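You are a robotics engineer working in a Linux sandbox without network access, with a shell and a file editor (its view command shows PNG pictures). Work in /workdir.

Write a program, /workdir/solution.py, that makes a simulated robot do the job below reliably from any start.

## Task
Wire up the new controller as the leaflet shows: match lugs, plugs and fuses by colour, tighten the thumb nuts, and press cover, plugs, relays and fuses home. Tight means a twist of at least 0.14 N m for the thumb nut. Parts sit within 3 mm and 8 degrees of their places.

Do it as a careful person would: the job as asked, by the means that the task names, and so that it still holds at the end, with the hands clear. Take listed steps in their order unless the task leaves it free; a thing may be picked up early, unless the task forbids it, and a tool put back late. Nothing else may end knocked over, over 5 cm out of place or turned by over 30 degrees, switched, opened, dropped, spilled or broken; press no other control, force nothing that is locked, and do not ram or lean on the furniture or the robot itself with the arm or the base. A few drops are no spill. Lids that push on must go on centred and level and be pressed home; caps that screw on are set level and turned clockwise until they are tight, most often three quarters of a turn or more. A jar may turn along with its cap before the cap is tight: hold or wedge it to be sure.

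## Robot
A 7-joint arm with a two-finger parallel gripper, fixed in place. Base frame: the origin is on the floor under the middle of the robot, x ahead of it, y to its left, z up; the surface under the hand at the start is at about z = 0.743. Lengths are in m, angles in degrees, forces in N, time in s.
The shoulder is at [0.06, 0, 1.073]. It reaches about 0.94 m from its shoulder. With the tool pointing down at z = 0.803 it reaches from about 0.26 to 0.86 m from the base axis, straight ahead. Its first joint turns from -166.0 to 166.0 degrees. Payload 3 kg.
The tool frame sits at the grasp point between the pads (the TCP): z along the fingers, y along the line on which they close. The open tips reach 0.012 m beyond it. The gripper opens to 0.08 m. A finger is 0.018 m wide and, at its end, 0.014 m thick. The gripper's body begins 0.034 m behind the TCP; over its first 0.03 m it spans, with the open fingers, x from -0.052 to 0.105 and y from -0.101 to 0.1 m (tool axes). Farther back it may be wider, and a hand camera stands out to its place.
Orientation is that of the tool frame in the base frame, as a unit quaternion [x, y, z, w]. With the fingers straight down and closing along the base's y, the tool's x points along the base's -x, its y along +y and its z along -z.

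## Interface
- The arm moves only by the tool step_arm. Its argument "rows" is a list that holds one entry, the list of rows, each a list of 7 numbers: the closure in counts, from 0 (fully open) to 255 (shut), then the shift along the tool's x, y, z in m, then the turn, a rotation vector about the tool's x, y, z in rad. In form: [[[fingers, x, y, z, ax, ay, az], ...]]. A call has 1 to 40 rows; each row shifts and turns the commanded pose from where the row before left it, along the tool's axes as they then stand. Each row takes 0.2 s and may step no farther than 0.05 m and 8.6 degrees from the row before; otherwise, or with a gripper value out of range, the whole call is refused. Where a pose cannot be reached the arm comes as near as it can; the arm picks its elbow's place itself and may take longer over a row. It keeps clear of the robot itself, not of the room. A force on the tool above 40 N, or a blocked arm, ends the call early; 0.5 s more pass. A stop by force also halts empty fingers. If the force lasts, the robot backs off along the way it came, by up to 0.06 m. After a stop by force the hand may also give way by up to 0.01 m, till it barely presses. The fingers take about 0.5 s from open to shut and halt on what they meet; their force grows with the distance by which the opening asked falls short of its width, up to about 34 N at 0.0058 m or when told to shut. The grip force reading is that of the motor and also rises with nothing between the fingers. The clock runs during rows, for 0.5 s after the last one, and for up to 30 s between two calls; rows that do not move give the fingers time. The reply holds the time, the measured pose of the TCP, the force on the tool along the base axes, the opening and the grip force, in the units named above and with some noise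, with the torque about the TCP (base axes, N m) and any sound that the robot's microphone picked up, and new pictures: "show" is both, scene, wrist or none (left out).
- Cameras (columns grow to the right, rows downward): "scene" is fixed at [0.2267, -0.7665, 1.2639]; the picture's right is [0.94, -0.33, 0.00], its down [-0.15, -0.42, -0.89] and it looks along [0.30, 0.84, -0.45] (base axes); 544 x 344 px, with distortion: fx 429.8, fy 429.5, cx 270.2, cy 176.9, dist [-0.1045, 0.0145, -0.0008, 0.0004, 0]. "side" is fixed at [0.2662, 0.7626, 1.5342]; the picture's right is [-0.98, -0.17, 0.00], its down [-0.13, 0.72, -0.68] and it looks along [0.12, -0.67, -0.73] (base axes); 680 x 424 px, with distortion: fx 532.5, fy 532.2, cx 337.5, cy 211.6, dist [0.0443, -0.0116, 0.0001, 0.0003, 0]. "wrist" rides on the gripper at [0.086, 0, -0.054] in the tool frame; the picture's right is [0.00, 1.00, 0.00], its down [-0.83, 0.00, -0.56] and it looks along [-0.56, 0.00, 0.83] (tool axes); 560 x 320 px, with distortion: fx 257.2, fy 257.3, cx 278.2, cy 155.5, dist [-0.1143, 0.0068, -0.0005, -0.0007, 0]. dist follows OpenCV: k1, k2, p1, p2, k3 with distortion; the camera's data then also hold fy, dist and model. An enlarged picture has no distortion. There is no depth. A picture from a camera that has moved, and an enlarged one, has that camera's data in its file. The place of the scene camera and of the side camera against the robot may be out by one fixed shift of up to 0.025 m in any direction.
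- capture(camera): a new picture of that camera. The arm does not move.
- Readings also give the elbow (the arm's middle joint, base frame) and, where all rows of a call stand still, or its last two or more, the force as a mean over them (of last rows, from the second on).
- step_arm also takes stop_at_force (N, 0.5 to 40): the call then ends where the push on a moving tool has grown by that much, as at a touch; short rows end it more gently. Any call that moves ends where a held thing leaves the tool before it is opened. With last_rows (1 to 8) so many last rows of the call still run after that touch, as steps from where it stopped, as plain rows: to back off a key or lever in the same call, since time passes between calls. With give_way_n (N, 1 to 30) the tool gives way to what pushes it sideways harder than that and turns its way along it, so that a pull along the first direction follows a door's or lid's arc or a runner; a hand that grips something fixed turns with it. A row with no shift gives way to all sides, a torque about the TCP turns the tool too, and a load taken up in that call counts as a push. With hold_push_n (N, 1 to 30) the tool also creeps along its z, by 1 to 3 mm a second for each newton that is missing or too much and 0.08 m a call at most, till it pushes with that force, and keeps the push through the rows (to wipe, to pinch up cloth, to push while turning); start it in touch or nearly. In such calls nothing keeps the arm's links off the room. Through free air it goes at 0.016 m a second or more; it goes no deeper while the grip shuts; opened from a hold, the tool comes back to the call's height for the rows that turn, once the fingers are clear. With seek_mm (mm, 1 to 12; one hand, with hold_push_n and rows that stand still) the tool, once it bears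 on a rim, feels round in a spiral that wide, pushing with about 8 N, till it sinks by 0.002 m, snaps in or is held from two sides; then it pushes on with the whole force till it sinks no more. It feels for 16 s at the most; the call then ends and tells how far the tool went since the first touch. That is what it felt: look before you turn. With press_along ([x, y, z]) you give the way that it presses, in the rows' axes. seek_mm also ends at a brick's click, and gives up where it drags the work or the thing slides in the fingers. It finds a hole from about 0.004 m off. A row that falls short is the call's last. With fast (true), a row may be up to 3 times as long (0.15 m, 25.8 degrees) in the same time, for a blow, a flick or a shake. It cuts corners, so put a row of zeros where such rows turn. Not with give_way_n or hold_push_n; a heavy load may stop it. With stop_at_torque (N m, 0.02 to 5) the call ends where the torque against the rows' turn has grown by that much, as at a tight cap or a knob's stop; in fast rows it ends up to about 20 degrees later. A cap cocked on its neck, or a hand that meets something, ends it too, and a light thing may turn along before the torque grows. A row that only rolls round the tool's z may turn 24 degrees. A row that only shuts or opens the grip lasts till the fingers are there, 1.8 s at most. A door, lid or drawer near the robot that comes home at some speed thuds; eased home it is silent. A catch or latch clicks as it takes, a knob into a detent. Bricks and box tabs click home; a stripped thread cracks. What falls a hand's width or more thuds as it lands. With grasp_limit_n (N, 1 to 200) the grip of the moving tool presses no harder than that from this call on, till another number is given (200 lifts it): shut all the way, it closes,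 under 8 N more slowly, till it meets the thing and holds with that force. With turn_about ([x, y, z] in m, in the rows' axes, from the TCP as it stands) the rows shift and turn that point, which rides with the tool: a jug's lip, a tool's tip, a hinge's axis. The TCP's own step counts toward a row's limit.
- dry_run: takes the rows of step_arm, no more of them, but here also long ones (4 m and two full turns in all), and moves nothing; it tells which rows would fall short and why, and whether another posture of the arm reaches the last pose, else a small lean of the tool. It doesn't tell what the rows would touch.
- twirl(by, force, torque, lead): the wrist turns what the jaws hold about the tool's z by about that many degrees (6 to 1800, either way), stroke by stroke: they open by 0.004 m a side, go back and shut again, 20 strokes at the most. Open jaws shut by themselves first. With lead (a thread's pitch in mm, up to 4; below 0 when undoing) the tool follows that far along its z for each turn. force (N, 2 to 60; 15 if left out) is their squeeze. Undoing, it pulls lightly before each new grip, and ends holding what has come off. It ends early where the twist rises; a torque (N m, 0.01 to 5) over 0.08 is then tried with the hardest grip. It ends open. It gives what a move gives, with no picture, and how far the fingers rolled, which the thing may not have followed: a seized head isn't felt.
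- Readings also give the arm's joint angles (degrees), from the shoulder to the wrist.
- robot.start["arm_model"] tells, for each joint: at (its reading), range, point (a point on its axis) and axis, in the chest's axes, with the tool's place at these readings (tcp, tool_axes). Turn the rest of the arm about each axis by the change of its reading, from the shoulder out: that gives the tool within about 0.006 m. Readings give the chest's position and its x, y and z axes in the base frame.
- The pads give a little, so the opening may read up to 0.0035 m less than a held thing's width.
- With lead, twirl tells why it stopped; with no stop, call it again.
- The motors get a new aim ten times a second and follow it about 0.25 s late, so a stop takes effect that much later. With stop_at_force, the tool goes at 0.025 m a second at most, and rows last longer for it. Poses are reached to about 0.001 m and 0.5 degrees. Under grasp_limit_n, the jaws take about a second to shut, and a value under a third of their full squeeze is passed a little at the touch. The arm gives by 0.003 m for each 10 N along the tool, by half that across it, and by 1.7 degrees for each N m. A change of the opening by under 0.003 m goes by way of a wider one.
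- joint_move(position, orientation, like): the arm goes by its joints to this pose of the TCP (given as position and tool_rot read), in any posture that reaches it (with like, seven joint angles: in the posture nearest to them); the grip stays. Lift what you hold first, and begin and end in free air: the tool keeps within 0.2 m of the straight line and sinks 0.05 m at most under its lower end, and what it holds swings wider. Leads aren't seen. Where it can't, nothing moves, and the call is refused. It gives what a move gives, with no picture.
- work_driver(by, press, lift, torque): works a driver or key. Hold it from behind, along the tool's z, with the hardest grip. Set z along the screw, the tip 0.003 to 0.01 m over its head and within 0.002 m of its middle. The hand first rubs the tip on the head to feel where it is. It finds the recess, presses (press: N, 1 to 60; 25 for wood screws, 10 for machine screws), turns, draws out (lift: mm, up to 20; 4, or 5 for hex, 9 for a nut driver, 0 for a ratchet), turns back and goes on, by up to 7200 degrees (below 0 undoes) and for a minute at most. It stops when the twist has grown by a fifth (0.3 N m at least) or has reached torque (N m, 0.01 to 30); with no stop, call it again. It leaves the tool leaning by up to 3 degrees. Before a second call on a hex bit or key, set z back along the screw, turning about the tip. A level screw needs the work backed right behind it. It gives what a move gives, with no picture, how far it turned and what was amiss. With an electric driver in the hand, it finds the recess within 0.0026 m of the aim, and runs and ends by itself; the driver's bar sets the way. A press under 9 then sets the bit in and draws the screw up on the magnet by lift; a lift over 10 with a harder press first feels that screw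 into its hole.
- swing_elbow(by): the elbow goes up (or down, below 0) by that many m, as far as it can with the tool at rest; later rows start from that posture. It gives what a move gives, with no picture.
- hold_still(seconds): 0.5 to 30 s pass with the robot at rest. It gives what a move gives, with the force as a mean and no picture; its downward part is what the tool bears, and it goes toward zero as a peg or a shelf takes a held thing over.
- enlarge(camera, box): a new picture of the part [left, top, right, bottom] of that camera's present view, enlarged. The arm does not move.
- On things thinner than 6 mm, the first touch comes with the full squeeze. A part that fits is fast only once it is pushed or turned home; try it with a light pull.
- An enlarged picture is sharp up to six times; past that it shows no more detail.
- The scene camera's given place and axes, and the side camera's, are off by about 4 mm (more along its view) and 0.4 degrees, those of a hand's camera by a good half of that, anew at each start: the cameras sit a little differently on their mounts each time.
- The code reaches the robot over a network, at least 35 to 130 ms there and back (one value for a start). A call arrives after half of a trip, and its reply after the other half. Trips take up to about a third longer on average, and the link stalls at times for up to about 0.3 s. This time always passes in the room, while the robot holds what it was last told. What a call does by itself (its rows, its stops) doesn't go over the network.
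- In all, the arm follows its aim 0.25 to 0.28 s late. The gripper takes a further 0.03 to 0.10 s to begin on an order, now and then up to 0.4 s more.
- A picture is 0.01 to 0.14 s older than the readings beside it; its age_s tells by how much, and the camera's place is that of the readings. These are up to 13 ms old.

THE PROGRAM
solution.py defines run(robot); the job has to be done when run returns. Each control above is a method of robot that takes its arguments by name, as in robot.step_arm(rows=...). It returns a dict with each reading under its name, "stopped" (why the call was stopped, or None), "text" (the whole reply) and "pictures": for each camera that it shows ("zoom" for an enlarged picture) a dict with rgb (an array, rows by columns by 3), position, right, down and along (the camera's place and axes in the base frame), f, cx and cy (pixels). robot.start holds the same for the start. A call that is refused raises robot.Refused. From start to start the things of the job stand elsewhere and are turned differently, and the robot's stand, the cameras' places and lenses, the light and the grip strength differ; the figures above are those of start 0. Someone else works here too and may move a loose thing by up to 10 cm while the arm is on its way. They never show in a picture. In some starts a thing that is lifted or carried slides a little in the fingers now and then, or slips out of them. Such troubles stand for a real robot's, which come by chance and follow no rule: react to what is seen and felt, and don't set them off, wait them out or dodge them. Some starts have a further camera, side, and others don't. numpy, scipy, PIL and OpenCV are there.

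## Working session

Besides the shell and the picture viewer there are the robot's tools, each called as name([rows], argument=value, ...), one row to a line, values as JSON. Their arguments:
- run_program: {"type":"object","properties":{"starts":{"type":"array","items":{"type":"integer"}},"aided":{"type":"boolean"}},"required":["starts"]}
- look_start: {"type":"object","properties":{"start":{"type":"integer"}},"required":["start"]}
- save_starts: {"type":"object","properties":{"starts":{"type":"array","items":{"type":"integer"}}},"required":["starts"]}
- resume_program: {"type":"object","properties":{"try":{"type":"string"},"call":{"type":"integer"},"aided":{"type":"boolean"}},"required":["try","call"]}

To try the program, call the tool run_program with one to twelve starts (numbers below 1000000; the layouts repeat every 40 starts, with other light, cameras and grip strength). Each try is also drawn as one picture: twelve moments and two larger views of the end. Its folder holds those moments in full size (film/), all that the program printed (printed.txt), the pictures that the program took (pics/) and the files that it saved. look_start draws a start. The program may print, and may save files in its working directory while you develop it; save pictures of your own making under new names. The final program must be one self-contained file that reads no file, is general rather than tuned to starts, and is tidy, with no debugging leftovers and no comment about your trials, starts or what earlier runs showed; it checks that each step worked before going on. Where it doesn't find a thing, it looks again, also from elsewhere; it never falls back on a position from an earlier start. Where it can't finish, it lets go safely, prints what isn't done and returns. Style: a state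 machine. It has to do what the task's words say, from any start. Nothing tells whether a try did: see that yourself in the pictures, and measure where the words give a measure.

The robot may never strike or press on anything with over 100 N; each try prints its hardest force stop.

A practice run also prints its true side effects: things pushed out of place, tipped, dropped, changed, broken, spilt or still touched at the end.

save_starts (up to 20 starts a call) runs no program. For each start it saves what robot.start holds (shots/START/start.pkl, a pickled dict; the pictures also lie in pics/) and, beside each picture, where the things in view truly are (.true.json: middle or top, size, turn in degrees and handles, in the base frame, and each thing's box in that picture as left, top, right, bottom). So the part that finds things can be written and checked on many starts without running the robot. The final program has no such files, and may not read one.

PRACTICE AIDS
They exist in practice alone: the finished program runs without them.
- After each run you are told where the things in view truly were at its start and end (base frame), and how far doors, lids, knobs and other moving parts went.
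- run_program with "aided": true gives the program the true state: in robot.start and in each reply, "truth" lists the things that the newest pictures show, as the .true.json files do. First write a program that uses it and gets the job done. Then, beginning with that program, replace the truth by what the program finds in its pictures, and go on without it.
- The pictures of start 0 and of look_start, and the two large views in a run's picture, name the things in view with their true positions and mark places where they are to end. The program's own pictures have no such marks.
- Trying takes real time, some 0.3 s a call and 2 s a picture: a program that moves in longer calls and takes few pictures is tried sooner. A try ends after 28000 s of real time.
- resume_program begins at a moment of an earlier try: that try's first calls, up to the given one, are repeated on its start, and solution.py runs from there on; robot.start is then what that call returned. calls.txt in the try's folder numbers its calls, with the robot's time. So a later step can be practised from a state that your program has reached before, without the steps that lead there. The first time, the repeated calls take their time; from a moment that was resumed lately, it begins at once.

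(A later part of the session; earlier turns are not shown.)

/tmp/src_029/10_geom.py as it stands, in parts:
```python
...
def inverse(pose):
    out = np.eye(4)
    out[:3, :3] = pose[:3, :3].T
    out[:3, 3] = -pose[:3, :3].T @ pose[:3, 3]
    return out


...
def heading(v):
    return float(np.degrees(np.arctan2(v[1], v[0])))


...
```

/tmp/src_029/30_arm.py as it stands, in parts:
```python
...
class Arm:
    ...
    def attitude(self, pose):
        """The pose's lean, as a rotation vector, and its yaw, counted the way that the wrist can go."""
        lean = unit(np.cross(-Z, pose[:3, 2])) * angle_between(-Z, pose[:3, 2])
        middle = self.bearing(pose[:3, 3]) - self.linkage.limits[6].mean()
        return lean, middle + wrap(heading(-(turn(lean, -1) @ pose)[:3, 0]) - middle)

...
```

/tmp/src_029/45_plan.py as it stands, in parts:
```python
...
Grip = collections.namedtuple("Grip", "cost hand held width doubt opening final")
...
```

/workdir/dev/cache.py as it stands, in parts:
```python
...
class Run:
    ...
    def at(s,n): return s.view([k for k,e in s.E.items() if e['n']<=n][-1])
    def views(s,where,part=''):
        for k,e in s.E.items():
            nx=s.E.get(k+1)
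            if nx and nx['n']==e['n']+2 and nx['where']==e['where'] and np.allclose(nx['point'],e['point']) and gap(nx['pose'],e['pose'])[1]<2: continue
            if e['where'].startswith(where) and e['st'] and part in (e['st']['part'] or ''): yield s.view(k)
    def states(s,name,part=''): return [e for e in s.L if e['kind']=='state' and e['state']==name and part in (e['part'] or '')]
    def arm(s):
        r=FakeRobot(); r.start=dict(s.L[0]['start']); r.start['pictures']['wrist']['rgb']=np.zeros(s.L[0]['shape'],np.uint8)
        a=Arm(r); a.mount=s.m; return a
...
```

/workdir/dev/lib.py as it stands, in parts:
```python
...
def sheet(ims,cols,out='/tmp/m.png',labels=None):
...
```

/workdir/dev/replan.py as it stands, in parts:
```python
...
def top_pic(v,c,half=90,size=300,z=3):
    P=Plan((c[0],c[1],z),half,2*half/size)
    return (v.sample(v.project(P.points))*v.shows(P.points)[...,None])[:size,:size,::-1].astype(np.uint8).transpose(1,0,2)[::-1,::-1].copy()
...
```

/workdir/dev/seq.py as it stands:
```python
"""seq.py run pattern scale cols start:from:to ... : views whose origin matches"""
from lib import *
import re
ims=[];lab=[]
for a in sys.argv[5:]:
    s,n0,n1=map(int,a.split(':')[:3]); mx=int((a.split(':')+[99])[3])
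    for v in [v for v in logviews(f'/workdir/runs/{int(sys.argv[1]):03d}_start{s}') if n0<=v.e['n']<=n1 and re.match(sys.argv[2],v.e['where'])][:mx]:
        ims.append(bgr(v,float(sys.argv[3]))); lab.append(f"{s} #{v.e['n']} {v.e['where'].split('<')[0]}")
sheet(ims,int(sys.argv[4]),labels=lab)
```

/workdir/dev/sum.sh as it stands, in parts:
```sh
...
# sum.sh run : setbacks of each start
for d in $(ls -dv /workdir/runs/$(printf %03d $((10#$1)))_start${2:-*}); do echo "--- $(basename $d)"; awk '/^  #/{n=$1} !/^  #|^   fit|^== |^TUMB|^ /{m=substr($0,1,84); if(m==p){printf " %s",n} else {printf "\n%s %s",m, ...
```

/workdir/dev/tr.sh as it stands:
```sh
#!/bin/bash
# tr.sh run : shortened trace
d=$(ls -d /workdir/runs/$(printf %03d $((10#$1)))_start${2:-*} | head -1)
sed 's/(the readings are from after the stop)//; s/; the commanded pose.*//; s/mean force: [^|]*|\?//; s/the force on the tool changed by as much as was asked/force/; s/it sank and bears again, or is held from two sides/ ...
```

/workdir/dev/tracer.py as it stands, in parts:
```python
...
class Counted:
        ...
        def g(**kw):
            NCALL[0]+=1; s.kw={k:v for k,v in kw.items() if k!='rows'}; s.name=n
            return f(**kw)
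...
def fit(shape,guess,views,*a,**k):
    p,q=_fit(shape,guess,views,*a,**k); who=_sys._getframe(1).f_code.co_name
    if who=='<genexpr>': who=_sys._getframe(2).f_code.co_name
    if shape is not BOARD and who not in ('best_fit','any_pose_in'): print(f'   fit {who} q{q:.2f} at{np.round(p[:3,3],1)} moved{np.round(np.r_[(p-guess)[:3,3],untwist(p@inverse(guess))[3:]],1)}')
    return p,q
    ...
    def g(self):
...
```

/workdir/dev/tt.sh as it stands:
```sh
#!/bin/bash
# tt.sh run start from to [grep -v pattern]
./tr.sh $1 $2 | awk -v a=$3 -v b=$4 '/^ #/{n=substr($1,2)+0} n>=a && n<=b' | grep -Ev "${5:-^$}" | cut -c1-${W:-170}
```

```bash
cd /workdir/dev; W=175 ./tt.sh 29 137 138 176 'fit fitted|settle|look<|view' | sed 's/ d\[[^]]*\]//'; python seq.py 29 . 0.5 4 137:136:176:12
```

```text
 fit pose_near_stud q0.34 at[23.2 56. 22.5] x[-0.85 -0.53 0.04] z[-0.34 0.59 0.73]
 fit pose_near_stud q0.34 at[9. 32.1 20.6] moved[-0.7 0.5 0.4 2.7 7.8 1.5]
 fit pose_near_stud q0.34 at[10.1 33.7 20.4] moved[0. 0.1 0.2 4.7 6.2 0.3]
 fit pose_near_stud q0.28 at[22.9 26.3 20.3] moved[-0.5 -0.2 0.1 -8.7 0.1 -3. ]
 fit pose_near_stud q0.13 at[14.5 53.1 20.1] moved[-1. 0.6 -0.1 1.5 -2.3 1.1]
 fit pose_near_stud q0.18 at[24.4 54.7 20.2] moved[0. 1. 0. -1.8 2.4 0.2]
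 fit pose_near_stud q0.20 at[22.7 54.9 20.4] moved[-0.4 -0.1 0.2 1.9 -2.8 -0.4]
 fit pose_near_stud q0.29 at[15.5 56.3 20. ] moved[-0.1 1. -0.2 -3.8 -3.2 2.5]
 fit pose_near_stud q0.29 at[23.3 53.7 20.2] moved[0.4 0. -0. -0.4 2.2 0.2]
 fit pose_near_stud q0.28 at[23.1 54.6 20.3] moved[0.1 0.6 0.1 3.3 3.1 0.9]
 fit pose_near_stud q0.68 at[14.4 53.2 21.9] moved[-0.5 0.8 1.7 -14.3 7. 5.7]
 fit pose_near_stud q0.68 at[14.4 53.2 21.9] moved[-0.2 -0.5 1.7 -14.8 6.4 0.8]
 fit pose_near_stud q0.62 at[14.5 54. 20.8] moved[-0.6 -2. 0.6 -4.6 6. -3.6]
 fit pose_near_stud q0.28 at[15.9 54.5 20.1] moved[-0.4 0.2 -0.1 2.1 1.6 -0.2]
 fit pose_near_stud q0.25 at[22.8 70.3 20.1] moved[-0.6 0.8 -0.1 4.8 2.9 1.3]
 fit pose_near_stud q0.30 at[14.9 57.9 20.2] moved[0.5 -0.6 -0. 1.6 -2.5 -1.6]
 fit pose_near_stud q0.22 at[24.7 73.2 20.1] moved[-0.4 -0.3 -0.1 -0.9 1.7 1.2]
 fit pose_near_stud q0.25 at[25.3 72.5 20.2] moved[-0.3 0.1 -0. 4.1 7.2 -0.2]
 fit pose_near_stud q0.68 at[14.4 53.2 21.9] x[-0.97 -0.17 0.15] z[0.11 0.25 0.96]
 fit pose_near_stud q0.37 at[22.5 57.1 15.4] x[-0.82 -0.56 0.1 ] z[0.03 0.13 0.99]
 fit pose_near_stud q0.34 at[7.8 32.1 20.2] moved[0.1 -0.6 0. -2.9 3.4 -1.1]
 fit pose_near_stud q0.35 at[9.5 34.1 20.3] moved[0.4 -0.4 0.1 -4.7 4.8 -0.4]
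 fit pose_near_stud q0.35 at[11.1 36.5 20.3] moved[0.7 0. 0.1 -5.6 5.2 0.8]
 fit pose_near_stud q0.34 at[12. 38.2 20.3] moved[-0.5 -0.4 0.1 -5.1 4.2 -0.1]
 fit pose_near_stud q0.22 at[8.3 54.5 20.1] moved[-0.1 -0.3 -0.1 0. -2.3 -1.2]
 fit pose_near_stud q0.36 at[13.9 43.1 20.4] moved[-0.2 0.1 0.2 -6.6 5. 1.4]
 fit pose_near_stud q0.28 at[14.9 55.6 20.6] moved[0.3 0.3 0.4 0.6 0.8 0. ]
 fit pose_near_stud q0.28 at[14.5 57.6 20.2] moved[-0.3 -0.1 -0. -1.6 -0.2 -1.4]
 fit pose_near_stud q0.41 at[14.7 50.6 20.5] moved[0.7 0.6 0.3 -6.8 4.1 3. ]
 fit pose_near_stud q0.65 at[14.5 53.6 20.8] moved[-0.4 1.3 0.6 -9.5 5.4 5.5]
 fit pose_near_stud q0.65 at[14.4 53.7 20.7] moved[-0.1 -1. 0.5 -10.2 5.5 0.8]
 fit pose_near_stud q0.50 at[14. 55.6 20.3] moved[-0.1 -0.4 0.1 -9.1 4.8 -0.4]
 fit pose_near_stud q0.27 at[14.4 54.9 19.8] moved[0. -0.4 -0.4 -1.5 2.3 1.1]
 fit pose_near_stud q0.32 at[14.6 56.3 20.4] moved[0.1 -0.1 0.2 -0.4 0.7 0.4]
 fit pose_near_stud q0.37 at[10.7 63.5 20.2] moved[0.3 -0. -0. -6.4 2.9 2.3]
 fit pose_near_stud q0.25 at[6.7 70. 20.3] moved[-0.4 -0.5 0.1 -0.6 -2.7 1.4]
 fit pose_near_stud q0.41 at[7.2 68.2 20.5] moved[-0.5 0.8 0.3 -0.3 -0.2 2.9]
 fit pose_near_stud q0.65 at[14.5 53.6 20.8] x[-0.98 -0.17 0.11] z[0.08 0.17 0.98]
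== check yellow lug (after call 145, cpu 24)
 fit pose_near_stud q0.35 at[21.5 58.4 14.4] x[-0.79 -0.6 0.13] z[0.14 0.02 0.99]
 fit pose_near_stud q0.32 at[8.6 31.9 20.5] moved[-0.1 0.2 0.3 3.3 4.2 -0. ]
 fit pose_near_stud q0.30 at[9.7 33.2 20.4] moved[-0.4 -0.3 0.2 6.7 2.6 -1.5]
 fit pose_near_stud q0.25 at[23.1 25.7 20. ] moved[-0.3 -0.8 -0.2 -3.8 1.9 -2.1]
 fit pose_near_stud q0.25 at[31.8 17.5 20.2] moved[0.3 -0.1 0. 0.3 -2.9 0.2]
 fit pose_near_stud q0.17 at[24.4 54.9 20.2] moved[0.1 0.1 -0. -1.4 1.6 -0. ]
 fit pose_near_stud q0.22 at[22.7 54.9 20.4] moved[-0.4 -0.1 0.2 0.2 -2.2 -0.3]
 fit pose_near_stud q0.33 at[14.5 55.9 19.9] moved[-1.1 0.6 -0.3 -3.6 4.5 2.1]
 fit pose_near_stud q0.30 at[23.1 53.9 20.2] moved[0.2 0.2 0. -0.7 1.5 0.1]
 fit pose_near_stud q0.28 at[23.1 54.5 20.1] moved[0.1 0.5 -0.1 1. 2.1 0.7]
 fit pose_near_stud q0.69 at[14.3 53.3 22. ] moved[-0.6 1. 1.8 -14.5 6.6 5.7]
 fit pose_near_stud q0.69 at[14.3 53.3 22. ] moved[-0.3 -0.4 1.8 -14.9 6.1 0.7]
 fit pose_near_stud q0.59 at[14.5 54.1 20.4] moved[-0.6 -1.9 0.2 -6.1 4.8 -3.9]
 fit pose_near_stud q0.28 at[16.1 54.6 20.2] moved[-0.3 0.3 0. 1.5 -1.2 -0.8]
 fit pose_near_stud q0.27 at[22.8 70.4 20.1] moved[-0.7 1. -0.1 4.8 2.4 1.3]
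 fit pose_near_stud q0.28 at[14.7 58. 20.1] moved[0.4 -0.5 -0.1 1.2 -2.7 -1.4]
 fit pose_near_stud q0.21 at[11.6 69.2 20.1] moved[-0.5 -0.3 -0.1 -0.8 -0.9 0.9]
 fit pose_near_stud q0.26 at[24.9 72.7 20.3] moved[0.3 0.4 0.1 5.1 2.7 0.5]
 fit pose_near_stud q0.69 at[14.3 53.3 22. ] x[-0.98 -0.17 0.15] z[0.1 0.26 0.96]
 fit pose_near_stud q0.37 at[25.4 45. 17.4] x[-0.99 -0.13 0.02] z[0.09 -0.52 0.85]
 fit pose_near_stud q0.35 at[8.3 33. 20.4] moved[-0.4 0.3 0.2 -4. 4.3 0.9]
 fit pose_near_stud q0.36 at[9.3 34.2 20.3] moved[0.2 -0.3 0.1 -5.7 6.1 -0.5]
 fit pose_near_stud q0.36 at[11.1 36.8 20.4] moved[0.7 0.3 0.2 -5.6 5.4 1.3]
 fit pose_near_stud q0.34 at[11.6 38.2 20.2] moved[0.1 -0.4 0. -3.8 2.9 -1. ]
 fit pose_near_stud q0.21 at[7.8 54.9 20.1] moved[-0.5 0.2 -0.1 1.7 -5.8 -1.2]
 fit pose_near_stud q0.38 at[13.7 43. 20.4] moved[-0.4 -0. 0.2 -6.4 5.6 0.9]
 fit pose_near_stud q0.25 at[14.7 56.4 20.2] moved[0.1 0.1 0. -2.7 0.1 0.9]
 fit pose_near_stud q0.39 at[14.3 46.9 20.1] moved[-0.6 -0.8 -0.1 -5.6 4.1 -1. ]
 fit pose_near_stud q0.40 at[14.6 50.8 20.7] moved[0.6 0.8 0.5 -6.7 4.1 3. ]
 fit pose_near_stud q0.65 at[14.3 53.8 20.9] moved[0.4 0.5 0.7 -8.9 5.3 5.5]
 fit pose_near_stud q0.65 at[14.3 53.8 20.8] moved[-0.3 -0.8 0.6 -9.6 5.4 0.8]
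 fit pose_near_stud q0.51 at[13.9 55.8 20.4] moved[-0.2 -1.2 0.2 -8.9 5. -0.3]
 fit pose_near_stud q0.32 at[14.3 54.8 20.4] moved[-0.1 -0.5 0.2 -0. -4.3 -0.7]
 fit pose_near_stud q0.27 at[14.3 56.5 20.4] moved[-0.2 0.1 0.2 1.3 1.9 0.8]
 fit pose_near_stud q0.38 at[10.4 63.9 20.3] moved[0. 0.4 0.1 -5.9 3. 2.7]
 fit pose_near_stud q0.26 at[6.6 70.1 20.6] moved[-0.5 -0.4 0.4 -0.4 -2.7 1.3]
 fit pose_near_stud q0.45 at[7.3 68. 20.2] moved[-0.4 0.7 0. -4.7 1.5 3.2]
 fit pose_near_stud q0.65 at[14.3 53.8 20.9] x[-0.98 -0.17 0.11] z[0.08 0.16 0.98]
yellow lug: it is not home yet
== plan yellow lug (after call 153, cpu 30)
 route cost 14.0 w11/24 y13 l16 m58 -> seat y-0 l-0 m53 coil 0.0
== approach yellow lug (after call 153, cpu 30)
 #154 t249 travel<approach p[25.3 54.5 84.2] y13 l16 F[0.5 0.2 1. ] w24.3/0 
 fit approach q0.69 at[13.8 53.1 23.2] moved[-0.5 -0.2 1.2 0.1 0.7 0.2]
 fit approach q0.62 at[14.4 53.3 22.1] moved[0.6 0.2 -1.1 -0.5 -1.8 -0.1]
== pick_up yellow lug (after call 155, cpu 30)
 #157 t253 touch<reach_down p[24.7 54.5 35.3] y13 l16 F[0. -0.1 0.5] w24.3/0 
 #158 t254 pick_up p[25.8 52.9 38. ] y13 l16 F[0.9 -4.1 3.7] w0.1/0 stop 1: the force on the tool passed its limit at 40 N 
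yellow lug: the fingers do not hold it as planned
== recover yellow lug (after call 158, cpu 30)
 #159 t255 let_go<let_go_safely p[25.8 52.4 37.3] y13 l16 F[0.1 0.1 0.3] w8.0/0 
 #160 t256 let_go<let_go_safely p[25.1 52.7 67.2] y13 l16 F[-0.3 1. 0.7] w8.0/0 
== check yellow lug (after call 160, cpu 30)
 fit pose_near_stud q0.40 at[21.7 57. 26.1] x[-0.82 -0.56 -0.11] z[-0.22 0.13 0.97]
 fit pose_near_stud q0.33 at[20.2 24.6 20. ] moved[-0.5 0. -0.2 -1.2 6.3 -0.1]
 fit pose_near_stud q0.26 at[22.4 26.4 20.5] moved[-0.7 -0.1 0.3 0.4 1.2 -1.1]
 fit pose_near_stud q0.26 at[23. 28.6 20.4] moved[-0.3 0.1 0.2 0.2 2.5 0.1]
 fit pose_near_stud q0.32 at[24. 30.4 20.2] moved[-0.5 -0.2 0. -0.6 2.7 -0.7]
 fit pose_near_stud q0.27 at[25. 33. 20.2] moved[-0.4 0.2 0. 1.5 2.8 0.3]
 fit pose_near_stud q0.16 at[56.6 58. 20.3] moved[0.5 1. 0.1 0.8 -1.8 0.3]
 fit pose_near_stud q0.23 at[57.8 58.4 20.3] moved[1.2 1.1 0.1 7.4 0.2 3.5]
 fit pose_near_stud q0.66 at[12. 55.8 20.9] moved[0.1 1.2 0.7 -4.4 8.8 5.8]
 fit pose_near_stud q0.65 at[12. 55.9 20.9] moved[-0. -0.1 0.7 -5.4 8.9 1. ]
 fit pose_near_stud q0.55 at[11.9 56.5 20.7] moved[-1. -1.8 0.5 0.5 9.8 -2.6]
 fit pose_near_stud q0.33 at[12.9 55.9 20. ] moved[0.3 -0.8 -0.2 -3.1 -3.4 -0.5]
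 fit pose_near_stud q0.35 at[12.8 56.4 20. ] moved[-0.3 -1.6 -0.2 -0.4 -4.6 -4.5]
 fit pose_near_stud q0.35 at[25.5 52.6 20. ] moved[0.1 0.4 -0.2 0. 1.4 1.9]
 fit pose_near_stud q0.27 at[23. 59.5 20.1] moved[-0.5 0.1 -0.1 2.3 3.2 -0.5]
 fit pose_near_stud q0.34 at[23.2 57. 20.2] moved[-0.1 0.5 0. -2.2 1.6 2. ]
 fit pose_near_stud q0.41 at[22.9 57.6 20.9] moved[-0.2 0.2 0.7 9.7 3.5 -0.7]
 fit pose_near_stud q0.18 at[6.1 72.9 20.3] moved[-0.6 -0.5 0.1 -3.6 2.1 0.3]
 fit pose_near_stud q0.66 at[12. 55.8 20.9] x[-0.99 -0.01 0.15] z[0.15 0.08 0.99]
 fit pose_near_stud q0.41 at[26.9 46.8 18.3] x[-0.98 -0.16 0.07] z[0.13 -0.42 0.9 ]
 fit pose_near_stud q0.46 at[5.3 39. 20.1] moved[0.6 -0.7 -0.1 6.7 5. -0. ]
 fit pose_near_stud q0.41 at[6.4 40.7 20.3] moved[0.3 -0.8 0.1 7.1 2.8 -0.9]
 fit pose_near_stud q0.37 at[8.1 42.8 20.3] moved[0.7 -0.7 0.1 7. 6.4 0.4]
 fit pose_near_stud q0.41 at[9.1 44.7 20.2] moved[0.7 -0.9 0. 6.3 8.1 0.2]
 fit pose_near_stud q0.28 at[26.4 32.5 20.4] moved[0. -0.3 0.2 -2.1 4.9 0.7]
 fit pose_near_stud q0.28 at[27.2 35.2 20.4] moved[0.1 0.1 0.2 -1.9 1.6 1.1]
 fit pose_near_stud q0.35 at[12. 57.3 20.3] moved[0.4 0. 0.1 1.6 2.7 1.3]
 fit pose_near_stud q0.75 at[11.6 56. 20.8] moved[-0.3 0.4 0.6 -0.5 9.3 5.9]
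 fit pose_near_stud q0.77 at[11.6 56. 20.8] moved[-0.4 -1. 0.6 0.3 10. 0.9]
 fit pose_near_stud q0.59 at[11.5 58.1 20.4] moved[-0.4 -1.3 0.2 8.9 8. -1.4]
 fit pose_near_stud q0.40 at[26.3 45.7 20.3] moved[-0.3 0.1 0.1 8.4 5.3 0.3]
 fit pose_near_stud q0.30 at[25.7 48.5 20.8] moved[-0.4 -0.5 0.6 -2.4 3.6 1.9]
 fit pose_near_stud q0.31 at[25.7 51.8 20.4] moved[-0.6 0.6 0.2 0.3 2.3 1.7]
 fit pose_near_stud q0.40 at[8.5 68.6 20.9] moved[-0. 0.2 0.7 5.5 9.5 2.4]
 fit pose_near_stud q0.42 at[6.9 71.2 20.6] moved[-0.5 0.7 0.4 5.3 9.7 3.4]
 fit pose_near_stud q0.42 at[6.5 71.4 20.2] moved[0.4 -1.1 -0. 4. 12.6 -0.5]
 fit pose_near_stud q0.22 at[6.7 70. 20.4] moved[-0. -0.4 0.2 -2.5 -3.3 0.3]
 fit pose_near_stud q0.77 at[11.6 56. 20.8] x[-0.98 -0.02 0.17] z[0.17 -0. 0.98]
yellow lug: it is not home yet
== plan yellow lug (after call 168, cpu 36)
 route cost 16.2 w11/23 y1 l-14 m44 -> seat y-0 l-10 m37 coil 0.0
== approach yellow lug (after call 168, cpu 36)
 #169 t271 travel<approach p[21. 54.1 80.8] y1 l14 F[-1. 0.6 -1. ] w22.9/0 
 fit approach q0.63 at[11.6 55.9 21.7] moved[-0.4 0. 0.8 0.5 1.6 0. ]
 fit approach q0.66 at[11.7 55.8 21.7] moved[0.1 -0.1 0. 0.2 -0.3 0.2]
== pick_up yellow lug (after call 170, cpu 36)
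 #174 t276 touch<reach_down p[20.4 54. 32.4] y1 l14 F[0.7 0.1 0.1] w22.9/0 
 #175 t282 pick_up p[20.3 54.3 32.6] y1 l14 F[-0.4 2.2 0.5] w14.4/20 
yellow lug: the fingers do not hold it as planned
== recover yellow lug (after call 175, cpu 36)
 #176 t283 touch<let_go_safely p[20.3 54.3 32.6] y1 l14 F[-0.4 1.6 0.3] w14.4/19 stop 2: force
```

View /tmp/m.png

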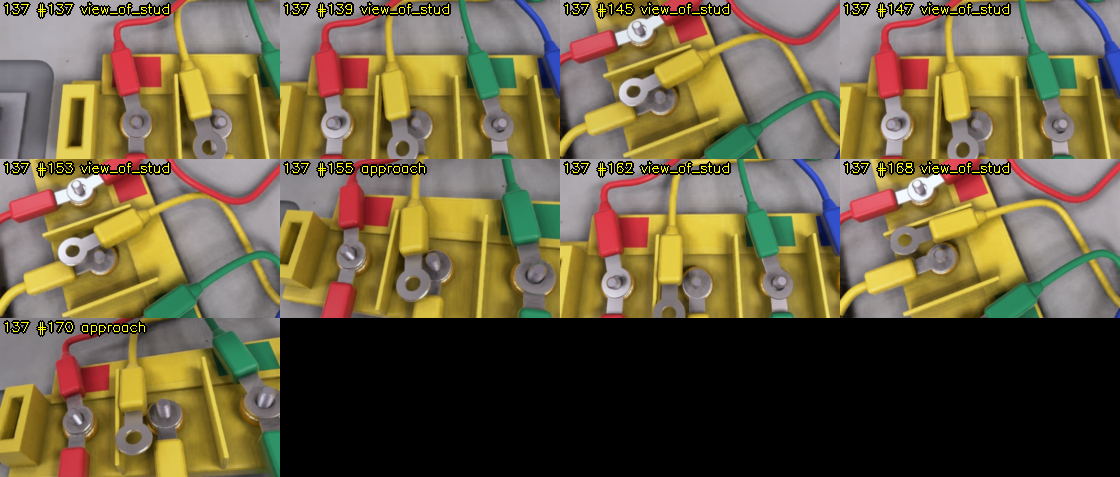

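```bash
cd /workdir/dev; sed -i "s/who not in ('best_fit','any_pose_in')/who not in ('best_fit','any_pose_in','pose_near_stud','fitted')/" tracer.py; cat tr.sh seq.py; for s in 137 150 153 156; do echo "--- $s"; grep -E "^== (put_in|check|set_down).*(yellow|red) lug|^(yellow|red) lug" ../runs/029_start$s/trace.txt | sed 's/, cpu.*//; s/(after call//' | tr '\n' ';' | cut -c1-700; echo; done
```

```text
#!/bin/bash
# tr.sh run : shortened trace
d=$(ls -d /workdir/runs/$(printf %03d $((10#$1)))_start${2:-*} | head -1)
sed 's/(the readings are from after the stop)//; s/; the commanded pose.*//; s/mean force: [^|]*|\?//; s/the force on the tool changed by as much as was asked/force/; s/it sank and bears again, or is held from two sides/sank/; s/the tool went since the first touch/went/; s/stopped in row/stop/; s/  */ /g; s/\[ /[/g' $d/trace.txt
"""seq.py run pattern scale cols start:from:to ... : views whose origin matches"""
from lib import *
import re
ims=[];lab=[]
for a in sys.argv[5:]:
    s,n0,n1=map(int,a.split(':')[:3]); mx=int((a.split(':')+[99])[3])
    for v in [v for v in logviews(f'/workdir/runs/{int(sys.argv[1]):03d}_start{s}') if n0<=v.e['n']<=n1 and re.match(sys.argv[2],v.e['where'])][:mx]:
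        ims.append(bgr(v,float(sys.argv[3]))); lab.append(f"{s} #{v.e['n']} {v.e['where'].split('<')[0]}")
sheet(ims,int(sys.argv[4]),labels=lab)
--- 137
== put_in yellow lug  111;== check yellow lug  116;== put_in red lug  129;== check red lug  133;== check yellow lug  145;yellow lug: it is not home yet;yellow lug: the fingers do not hold it as planned;== check yellow lug  160;yellow lug: it is not home yet;yellow lug: the fingers do not hold it as planned;

--- 150
== put_in yellow lug  107;== check yellow lug  113;== put_in red lug  127;== check red lug  133;== check yellow lug  141;yellow lug: it is not home yet;== put_in yellow lug  154;== check yellow lug  160;

--- 153
red lug: stopped in row 23: the force on the tool changed by as much as was asked; the commanded pose now lies on the row's line, as far along as the tool got;== put_in yellow lug  105;== check yellow lug  109;red lug: stopped in row 10: the force on the tool changed by as much as was asked; the commanded pose now lies on the row's line, as far along as the tool got;== put_in red lug  144;== check red lug  148;red lug: it is not home yet;red lug: it is no longer where it was seen;== set_down red lug  183;== set_down red lug  203;== set_down red lug  224;== set_down red lug  248;== set_down red lug  267;== set_down red lug  287;== set_down red lug  306;== set_down red lug  325;== set_down red

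--- 156
== put_in yellow lug  78;== check yellow lug  84;== put_in red lug  99;== check red lug  103;== check yellow lug  113;yellow lug: it is not home yet;== put_in yellow lug  127;== check yellow lug  132;
```

```bash
cd /workdir/dev; python seq.py 29 'view_of|look_around' 0.62 4 137:117:137:4 150:114:137:4 156:85:108:4; for a in "137 111 116" "150 107 113" "156 78 84"; do W=170 ./tt.sh 29 $a 'fit|view|settle|==' | sed 's/ d\[[^]]*\]//'; done
```

```text
 #114 t185 press<seek p[34.3 42.6 26.1] y2 l2 F[-0.5 -0.1 3.2] w11.4/20 went: [-0.0007, -0.0014, -0.0003] | stop 8: sank
 #115 t186 let_go<install p[34.2 42.6 26.1] y2 l2 F[0.2 0.1 -0. ] w19.3/0 
 #116 t187 let_go<install p[33.9 41.9 57. ] y2 l2 F[0.1 0.8 0.3] w19.3/0 
 #111 t212 press<seek p[36.6 45.2 25.4] y4 l0 F[0.3 -0.4 3.9] w10.6/40 went: [-0.002, 0.0021, -0.0003] | stop 8: sank
 #112 t213 let_go<install p[36.6 45.2 25.3] y4 l0 F[-0.2 -0.3 0.2] w18.1/0 
 #113 t214 let_go<install p[36.5 45.9 54.1] y4 l0 F[-0.1 -0.1 -0.2] w18.1/0 
 #82 t168 press<seek p[36. 43.2 27.6] y183 l9 F[-0.1 -0.2 3.9] w11.1/30 went: [-0.0001, 0.0003, 0.0001] | stop 8: sank
 #83 t169 let_go<install p[36. 43.2 27.6] y183 l9 F[-0. 0.1 0.3] w19.1/0 
 #84 t170 let_go<install p[35.4 44.2 56.9] y183 l9 F[-0. -0.6 -0.5] w19.1/0 
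```

View /tmp/m.png

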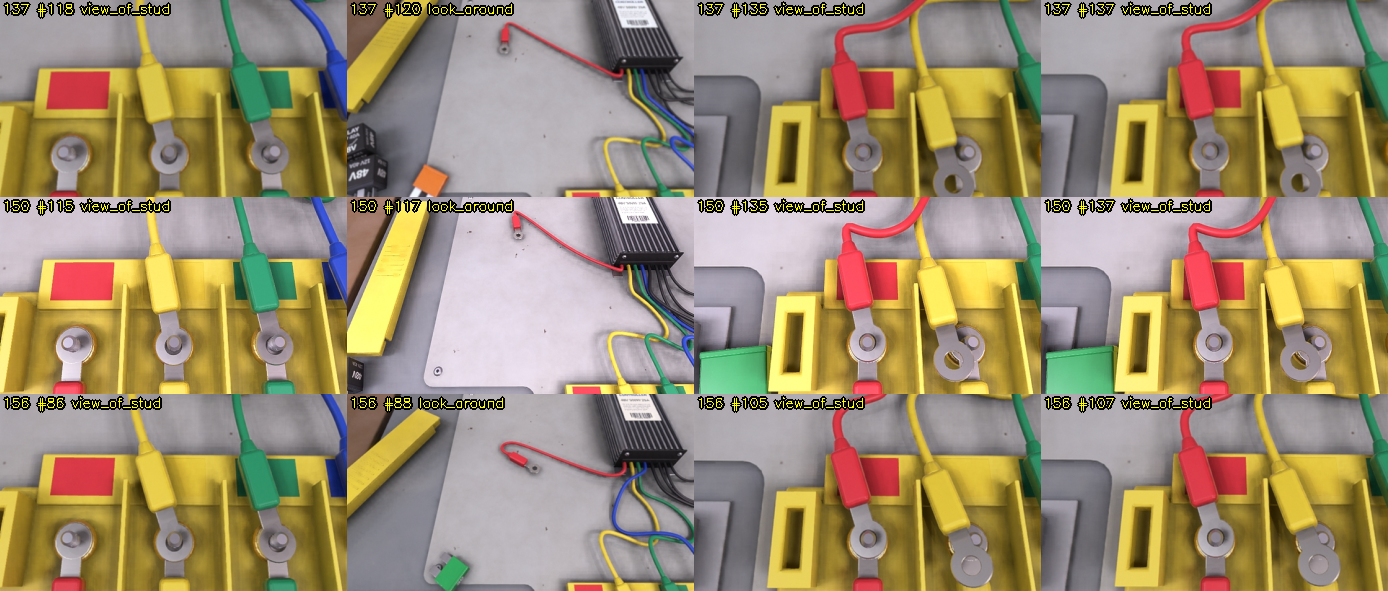

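```bash
cd /workdir/dev; grep -hE "lug: it is not (home|seen)" ../runs/02[0-9]_*/trace.txt | sort | uniq -c; grep -lE "lug: it is not (home|seen)" ../runs/02[0-9]_*/trace.txt | cut -d/ -f3 | tr '\n' ' '; python seq.py 29 'look_around|pose_in|view_of' 0.62 4 139:25:165:16; W=150 ./tt.sh 29 139 25 165 'fit|view|settle|look<|travel<(look|views|appr)|pick_up|let_go|touch|== (search|appr|plan)' | sed 's/ d\[[^]]*\]//'
```

```text
      2 red lug: it is not home yet
      8 yellow lug: it is not home yet
021_start45 021_start49 029_start137 029_start150 029_start153 029_start156  #27 t46 travel<carry p[33.4 -84.8 48.9] y-0 l0 F[-0.9 0.8 -0.4] w11.2/34 
== put_in black lug (after call 28, cpu 6)
 #32 t53 press<seek p[37.2 -83.5 30.1] y-0 l1 F[-1.2 -0.2 3. ] w11.2/34 went: [-0.0018, -0.0006, -0.0101] | stop 8: sank
== check black lug (after call 34, cpu 6)
 route cost 13.3 w11/27 y101 l18 m34 -> seat y0 l-0 m42 coil -111
 #81 t145 travel<unwind p[118.2 -11.3 227. ] y4 l0 F[-0.4 0.7 -0.5] w19.0/0 
 #82 t149 unwind<approach p[117. -10. 225.7] y4 l0 F[-0.6 -0.4 -0.1] w19.0/0 
blue lug: the fingers do not hold it as planned
== recover blue lug (after call 89, cpu 26)
 #100 t178 travel<identify p[36.8 17. 235. ] y0 l3 F[0.5 0.2 0.5] w10.6/0 
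 route cost 15.7 w11/22 y111 l16 m55 -> [88. -16. 6.] y0 l-0 m47 coil -113
 #112 t204 travel<unwind p[115.8 5.9 224.4] y6 l0 F[-0.2 -0.2 -0.4] w10.6/0 
 #113 t208 unwind<approach p[115.9 5.4 226.1] y6 l0 F[0.4 0.4 0.3] w10.6/0 
 #122 t223 travel<carry p[83.8 -14.7 41.2] y-0 l0 F[-0.2 -0.2 -0.3] w11.1/34 
== set_down blue lug (after call 123, cpu 38)
 route cost 7.1 w11/21 y41 l-3 m43 -> seat y0 l-0 m42 coil -41
 #136 t246 travel<unwind p[116.1 -40.5 224.8] y-0 l0 F[0.1 0.1 0.7] w18.9/0 
 #137 t250 unwind<approach p[117.6 -42.7 225.6] y0 l0 F[-0.8 0.4 0.2] w18.9/0 
 #144 t260 travel<carry p[58.2 -27.9 47.8] y8 l2 F[9.3 2.6 -1.8] w2.3/33 stop 6: force
blue lug: stop 6: force
== recover blue lug (after call 144, cpu 43)
 route cost 15.9 w11/21 y33 l10 m52 -> [99. -37. 8.] y0 l-10 m51 coil -34
 #157 t281 travel<unwind p[115.5 -76.4 228.2] y-4 l1 F[0.2 0.1 0.1] w10.7/0 
 #158 t284 unwind<approach p[117.2 -75.6 225.3] y-4 l0 F[-0. 0.6 -0.7] w10.7/0 
 #165 t295 travel<carry p[97.8 -37.2 41.8] y0 l11 F[0.6 0.6 -0.1] w10.1/34 
```

View /tmp/m.png

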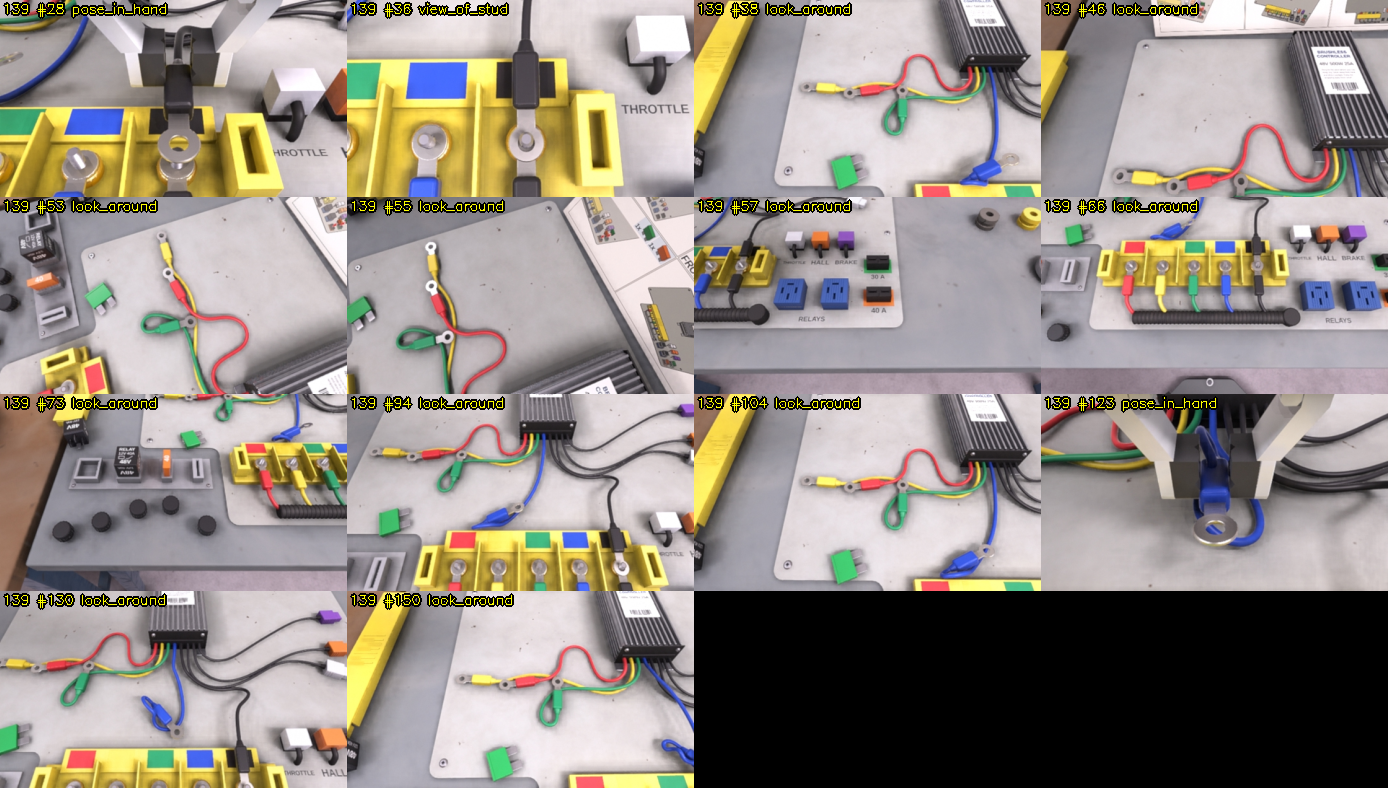

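```bash
cd /workdir/dev; python - <<'EOF'
from cache import *
ims=[];lab=[]
def add(R,n,c,half=70):
    v=R.at(n); ims.append(top_pic(v,c,half,230,4)); lab.append(f"{R.start} #{v.e['n']}")
R=Run(29,139)
w=[v.e['n'] for v in R.views('look_around','lug')]; print(w)
add(R,w[0],(110,60)); add(R,38,(80,30)); add(R,104,(80,30)); add(R,130,(100,0))
for n in [x for x in w if 165<x<262][:2]: add(R,n,(100,-20))
R=Run(20,19); w=[v.e['n'] for v in R.views('look_around','lug')]; print(w)
add(R,w[0],(110,60)); add(R,w[1],(110,60))
for n in w[2:6]: add(R,n,(110,30),90)
R=Run(29,153); w=[v.e['n'] for v in R.views('look_around','lug')]; print(w)
for n in w[:12]: add(R,n,(140,100),110)
sheet(ims,6,labels=lab)
EOF
grep -E "route|^[a-z]* lug|== (plan).*lug" ../runs/020_start19/trace.txt | head -12 | cut -c1-100; W=130 ./tt.sh 29 153 45 230 'fit|view|settle|look<|travel<(look|views|appr|iden|unw)|unwind|pick_up|let_go|touch|== ' | sed 's/ d\[[^]]*\]//'
```

```text
[18, 38, 46, 53, 55, 57, 66, 73, 94, 104, 130, 150, 174, 209, 244, 264, 286, 306, 309, 326, 346, 696, 716, 747, 770]
[48, 67, 72, 75, 82, 86, 91, 93, 98, 105, 124, 128, 133, 135, 141, 145, 148, 152, 157, 164, 167, 169, 172, 177, 179, 181, 186, 204, 210, 214, 219, 721, 741, 759]
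[14, 31, 48, 51, 75, 96, 113, 130, 158, 169, 189, 210, 231, 254, 274, 293, 312, 331, 353, 825, 846, 867]
== plan black lug (after call 49, cpu 5)
== plan blue lug (after call 76, cpu 6)
blue lug: it is no longer where it was seen
== plan blue lug (after call 99, cpu 8)
blue lug: it is no longer where it was seen
== plan green lug (after call 106, cpu 10)
green lug: it does not sit in its place
== plan green lug (after call 182, cpu 13)
green lug: there is no room to grip it
== plan yellow lug (after call 187, cpu 15)
== plan red lug (after call 215, cpu 17)
red lug: there is no room to grip it
green lug: the red lug is in the way
 route cost 14.3 w11/21 y155 l-7 m58 -> [279. 164. 5.] y-66 l0 m38 coil -154
 #70 t132 travel<carry p[231.2 136.1 65.2] y10 l3 F[-2.2 -6.6 -1.1] w3.2/43 stop 23: force
red lug: stop 23: force
 route cost 8.0 w11/21 y88 l10 m58 -> seat y180 l10 m32 coil 92
 #85 t160 travel<carry p[35.7 0.5 48.1] y180 l10 F[-0.4 0.5 -0.2] w10.8/43 
 #90 t174 press<seek p[34. -0.5 27.4] y179 l11 F[-0.1 0.7 3.7] w10.8/42 went: [0.0004, -0.0003, -0.0001] | stop 8: san
 route cost 7.8 w11/20 y87 l11 m46 -> seat y180 l10 m33 coil 93
 #104 t205 travel<carry p[34.6 42.1 47.7] y179 l10 F[-0.2 0.6 -0.2] w11.1/43 
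 #107 t213 press<seek p[35.2 42. 27.5] y178 l10 F[0.1 -0.2 3.7] w11.1/43 went: [0.0007, 0.0003, 0.0001] | stop 8: sank
 route cost 14.0 w11/22 y48 l-1 m50 -> [279. 164. 6.] y-42 l0 m39 coil -48
 #125 t244 travel<carry p[251.5 135. 37.3] y-5 l1 F[-4.3 -6.6 -1. ] w11.2/43 stop 10: force
red lug: stop 10: force
 route cost 6.2 w11/20 y3 l-9 m48 -> seat y0 l-10 m34 coil -3
 #143 t279 travel<carry p[35.2 83.8 47.8] y-0 l10 F[-0.6 -0.1 -0.4] w10.3/43 
 #146 t290 press<seek p[33.2 88.8 29.2] y1 l4 F[-0.2 -0. 4.3] w10.3/43 went: [-0.0042, 0.0018, -0.0104] | stop 8: sank
red lug: it is not home yet
 route cost 22.7 w11/28 y-44 l-17 m31 -> [103. 77. 6.] y-1 l-10 m41 coil 0.0
red lug: it is no longer where it was seen
 route cost 20.0 w11/22 y2 l16 m59 -> [100. 84. 8.] y-0 l-10 m58 coil 1
 #182 t347 travel<carry p[99.4 83.5 39. ] y-0 l10 F[-0.6 0.4 0.1] w10.0/43 
 route cost 16.0 w11/18 y170 l17 m41 -> [100. 84. 8.] y180 l-10 m58 coil 8
 #202 t378 travel<carry p[99.4 84.9 36.4] y180 l10 F[0.2 -0.1 0. ] w10.1/43 
 route cost 18.0 w11/23 y-13 l-8 m43 -> [100. 84. 8.] y-0 l-10 m58 coil 10
 #223 t413 travel<carry p[101.1 85.7 35.7] y0 l10 F[-0.1 -0.4 0. ] w10.4/44 
```

View /tmp/m.png

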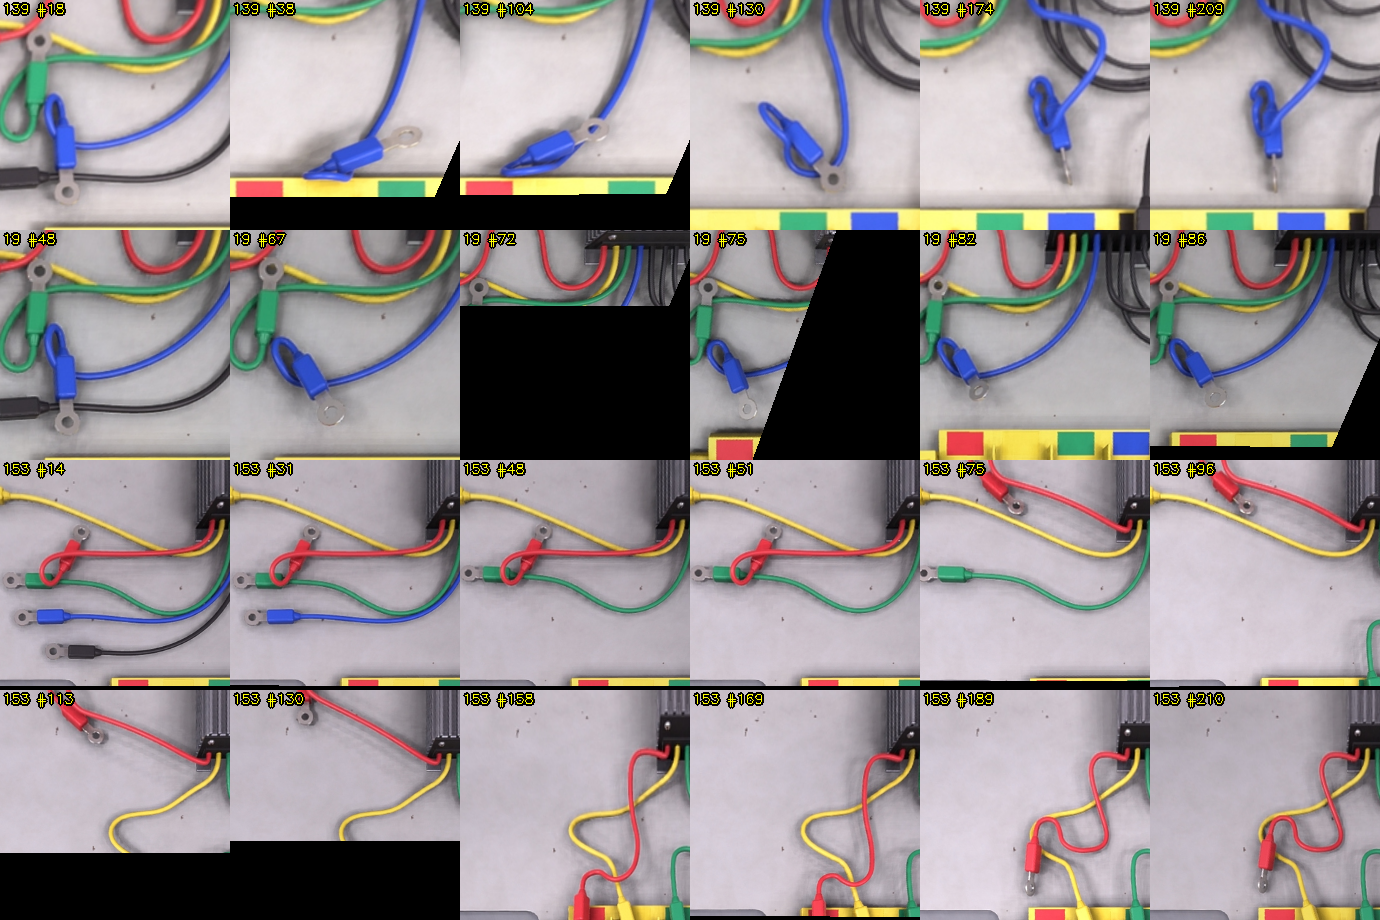

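```bash
cd /workdir/dev; cat t_coil.py; cat > mk_first.py <<'EOF'
from cache import *
S={}
for d in sorted(glob.glob('/workdir/runs/0*'),reverse=True):
    run,s=int(os.path.basename(d)[:3]),int(d.split('start')[1])
    if run<20 or s%40 in S or 22<run<28 or not os.path.exists(d+'/log.pkl'): continue
    try: R=Run(run,s); v=next(R.views('look_around','black lug'))
    except Exception as e: continue
    S[s%40]=top_pic(v,(165,110),125,190,4)
ks=sorted(S); print([k for k in range(40) if k not in S])
sheet([S[k] for k in ks],8,labels=ks)
EOF
python mk_first.py
```

```text
from t_plan import *
ims=[];lab=[]
for a in sys.argv[2:]:
    s,n=map(int,a.split(':')); R=Run(sys.argv[1],s); st=[e for e in R.states('plan') if e['n']<=n][-1]
    P,part,T=restore(R,st); pose=st['partpose']; wide=R.view(st['wide']); c=pose[:3,3]
    path,coil=follow_wire(wide,part.colour,pose); p=top_pic(wide,c,70,300)
    for k,q in enumerate(path): cv2.circle(p,tuple(np.int32((70-(q[1::-1]-c[1::-1]))*300/140).tolist()),1,(255,255,255) if k<12 else (255,0,255),-1)
    ims.append(p); lab.append(f'{a} coil {coil:.0f} hd {heading(pose[:3,0]):.0f}')
sheet(ims,4,labels=lab)
[37, 38, 39]
```

View /tmp/m.png

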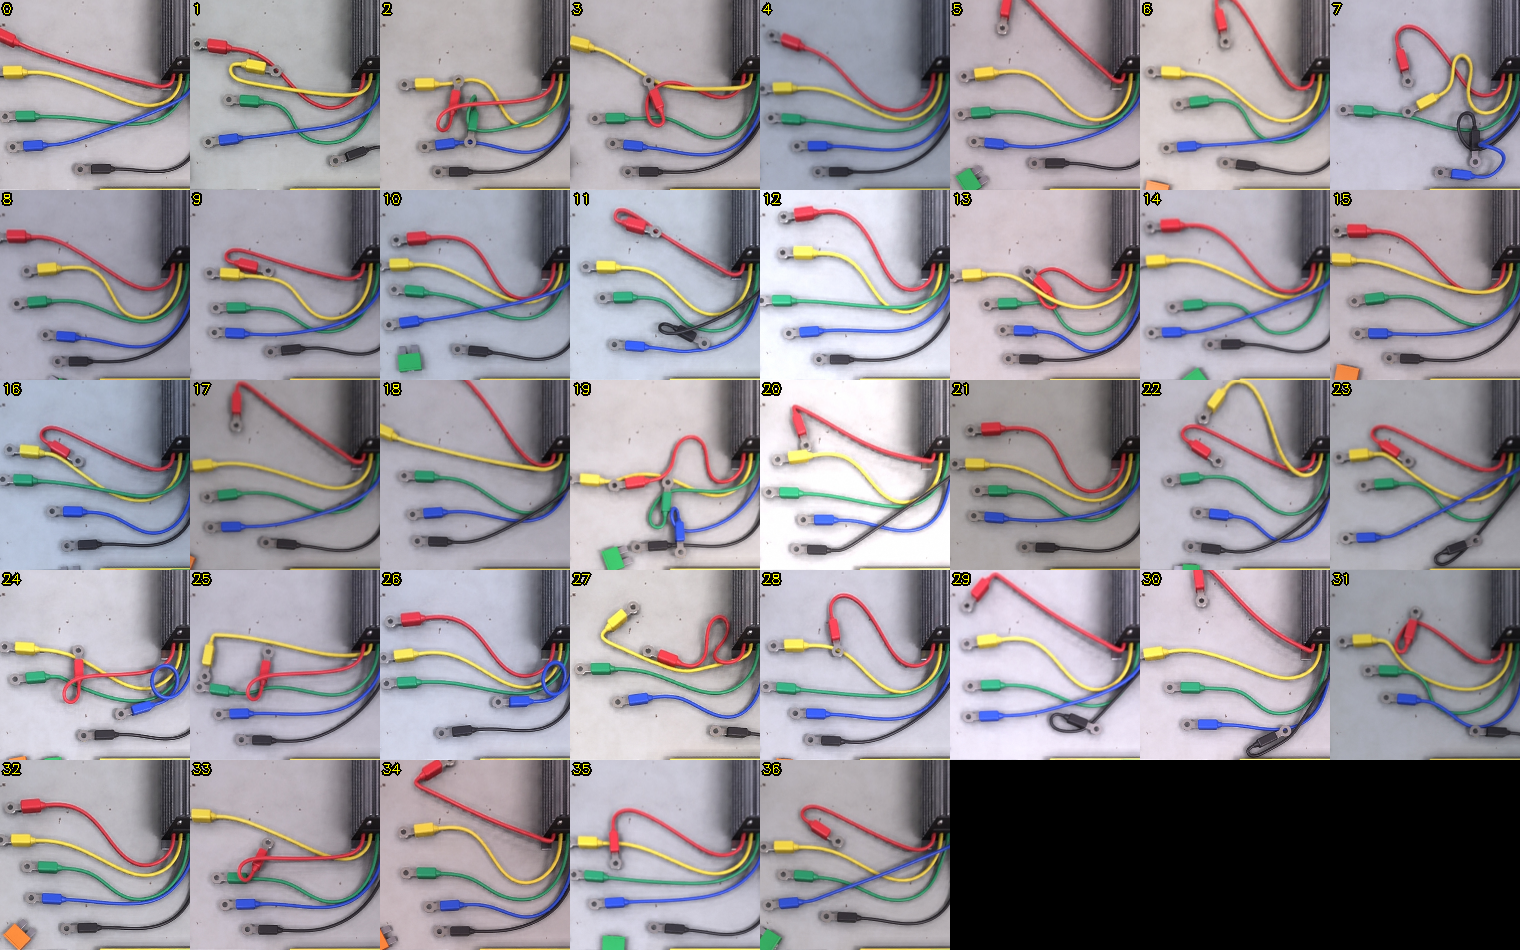

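```bash
cd /workdir/dev; python - <<'EOF'
from cache import *
ims=[];lab=[]
for run,s,cols in ((28,133,'red'),(28,143,'black'),(28,144,'red'),(28,145,'red'),(28,151,'red'),(29,149,'black'),(29,150,'black'),(29,139,'green'),(21,51,'black red'),(21,47,'black'),(21,42,'green red'),(22,105,'red')):
    R=Run(run,s)
    for c in cols.split():
        o=[]
        for st in R.states('carry',c+' lug'):
            a=R.arm(); g=Grip(*st['grip']) if len(st['grip'])==7 else None
            if g is None: continue
            o.append(f"hd{heading(st['partpose'][:3,0]):.0f} turn{a.attitude(st['goal'][1]@inverse(g.held))[1]-a.attitude(g.hand)[1]:.0f}{'S' if st['goal'][3] else ''}")
        print(s%40,c,o)
    w=list(R.views('pose_in_hand','cover'))
    if not w: continue
    ims.append(top_pic(w[0],(105,-25),95,330,4)); lab.append(f"{s%40} {cols}")
sheet(ims,4,labels=lab)
EOF
```

```text
13 red ['hd43 turn18', 'hd66 turn106S']
23 black ['hd-70 turn-161', 'hd138 turn41S']
24 red ['hd0 turn60', 'hd55 turn125S']
25 red ['hd-6 turn-220', 'hd139 turn41S']
31 red ['hd-14 turn-220', 'hd162 turn19S']
29 black ['hd-112 turn-119', 'hd139 turn41S']
30 black ['hd-65 turn-167', 'hd131 turn49S']
19 green ['hd-5 turn-220', 'hd163 turn17S']
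11 black []
11 red []
7 black []
2 green []
2 red []
25 red []
```

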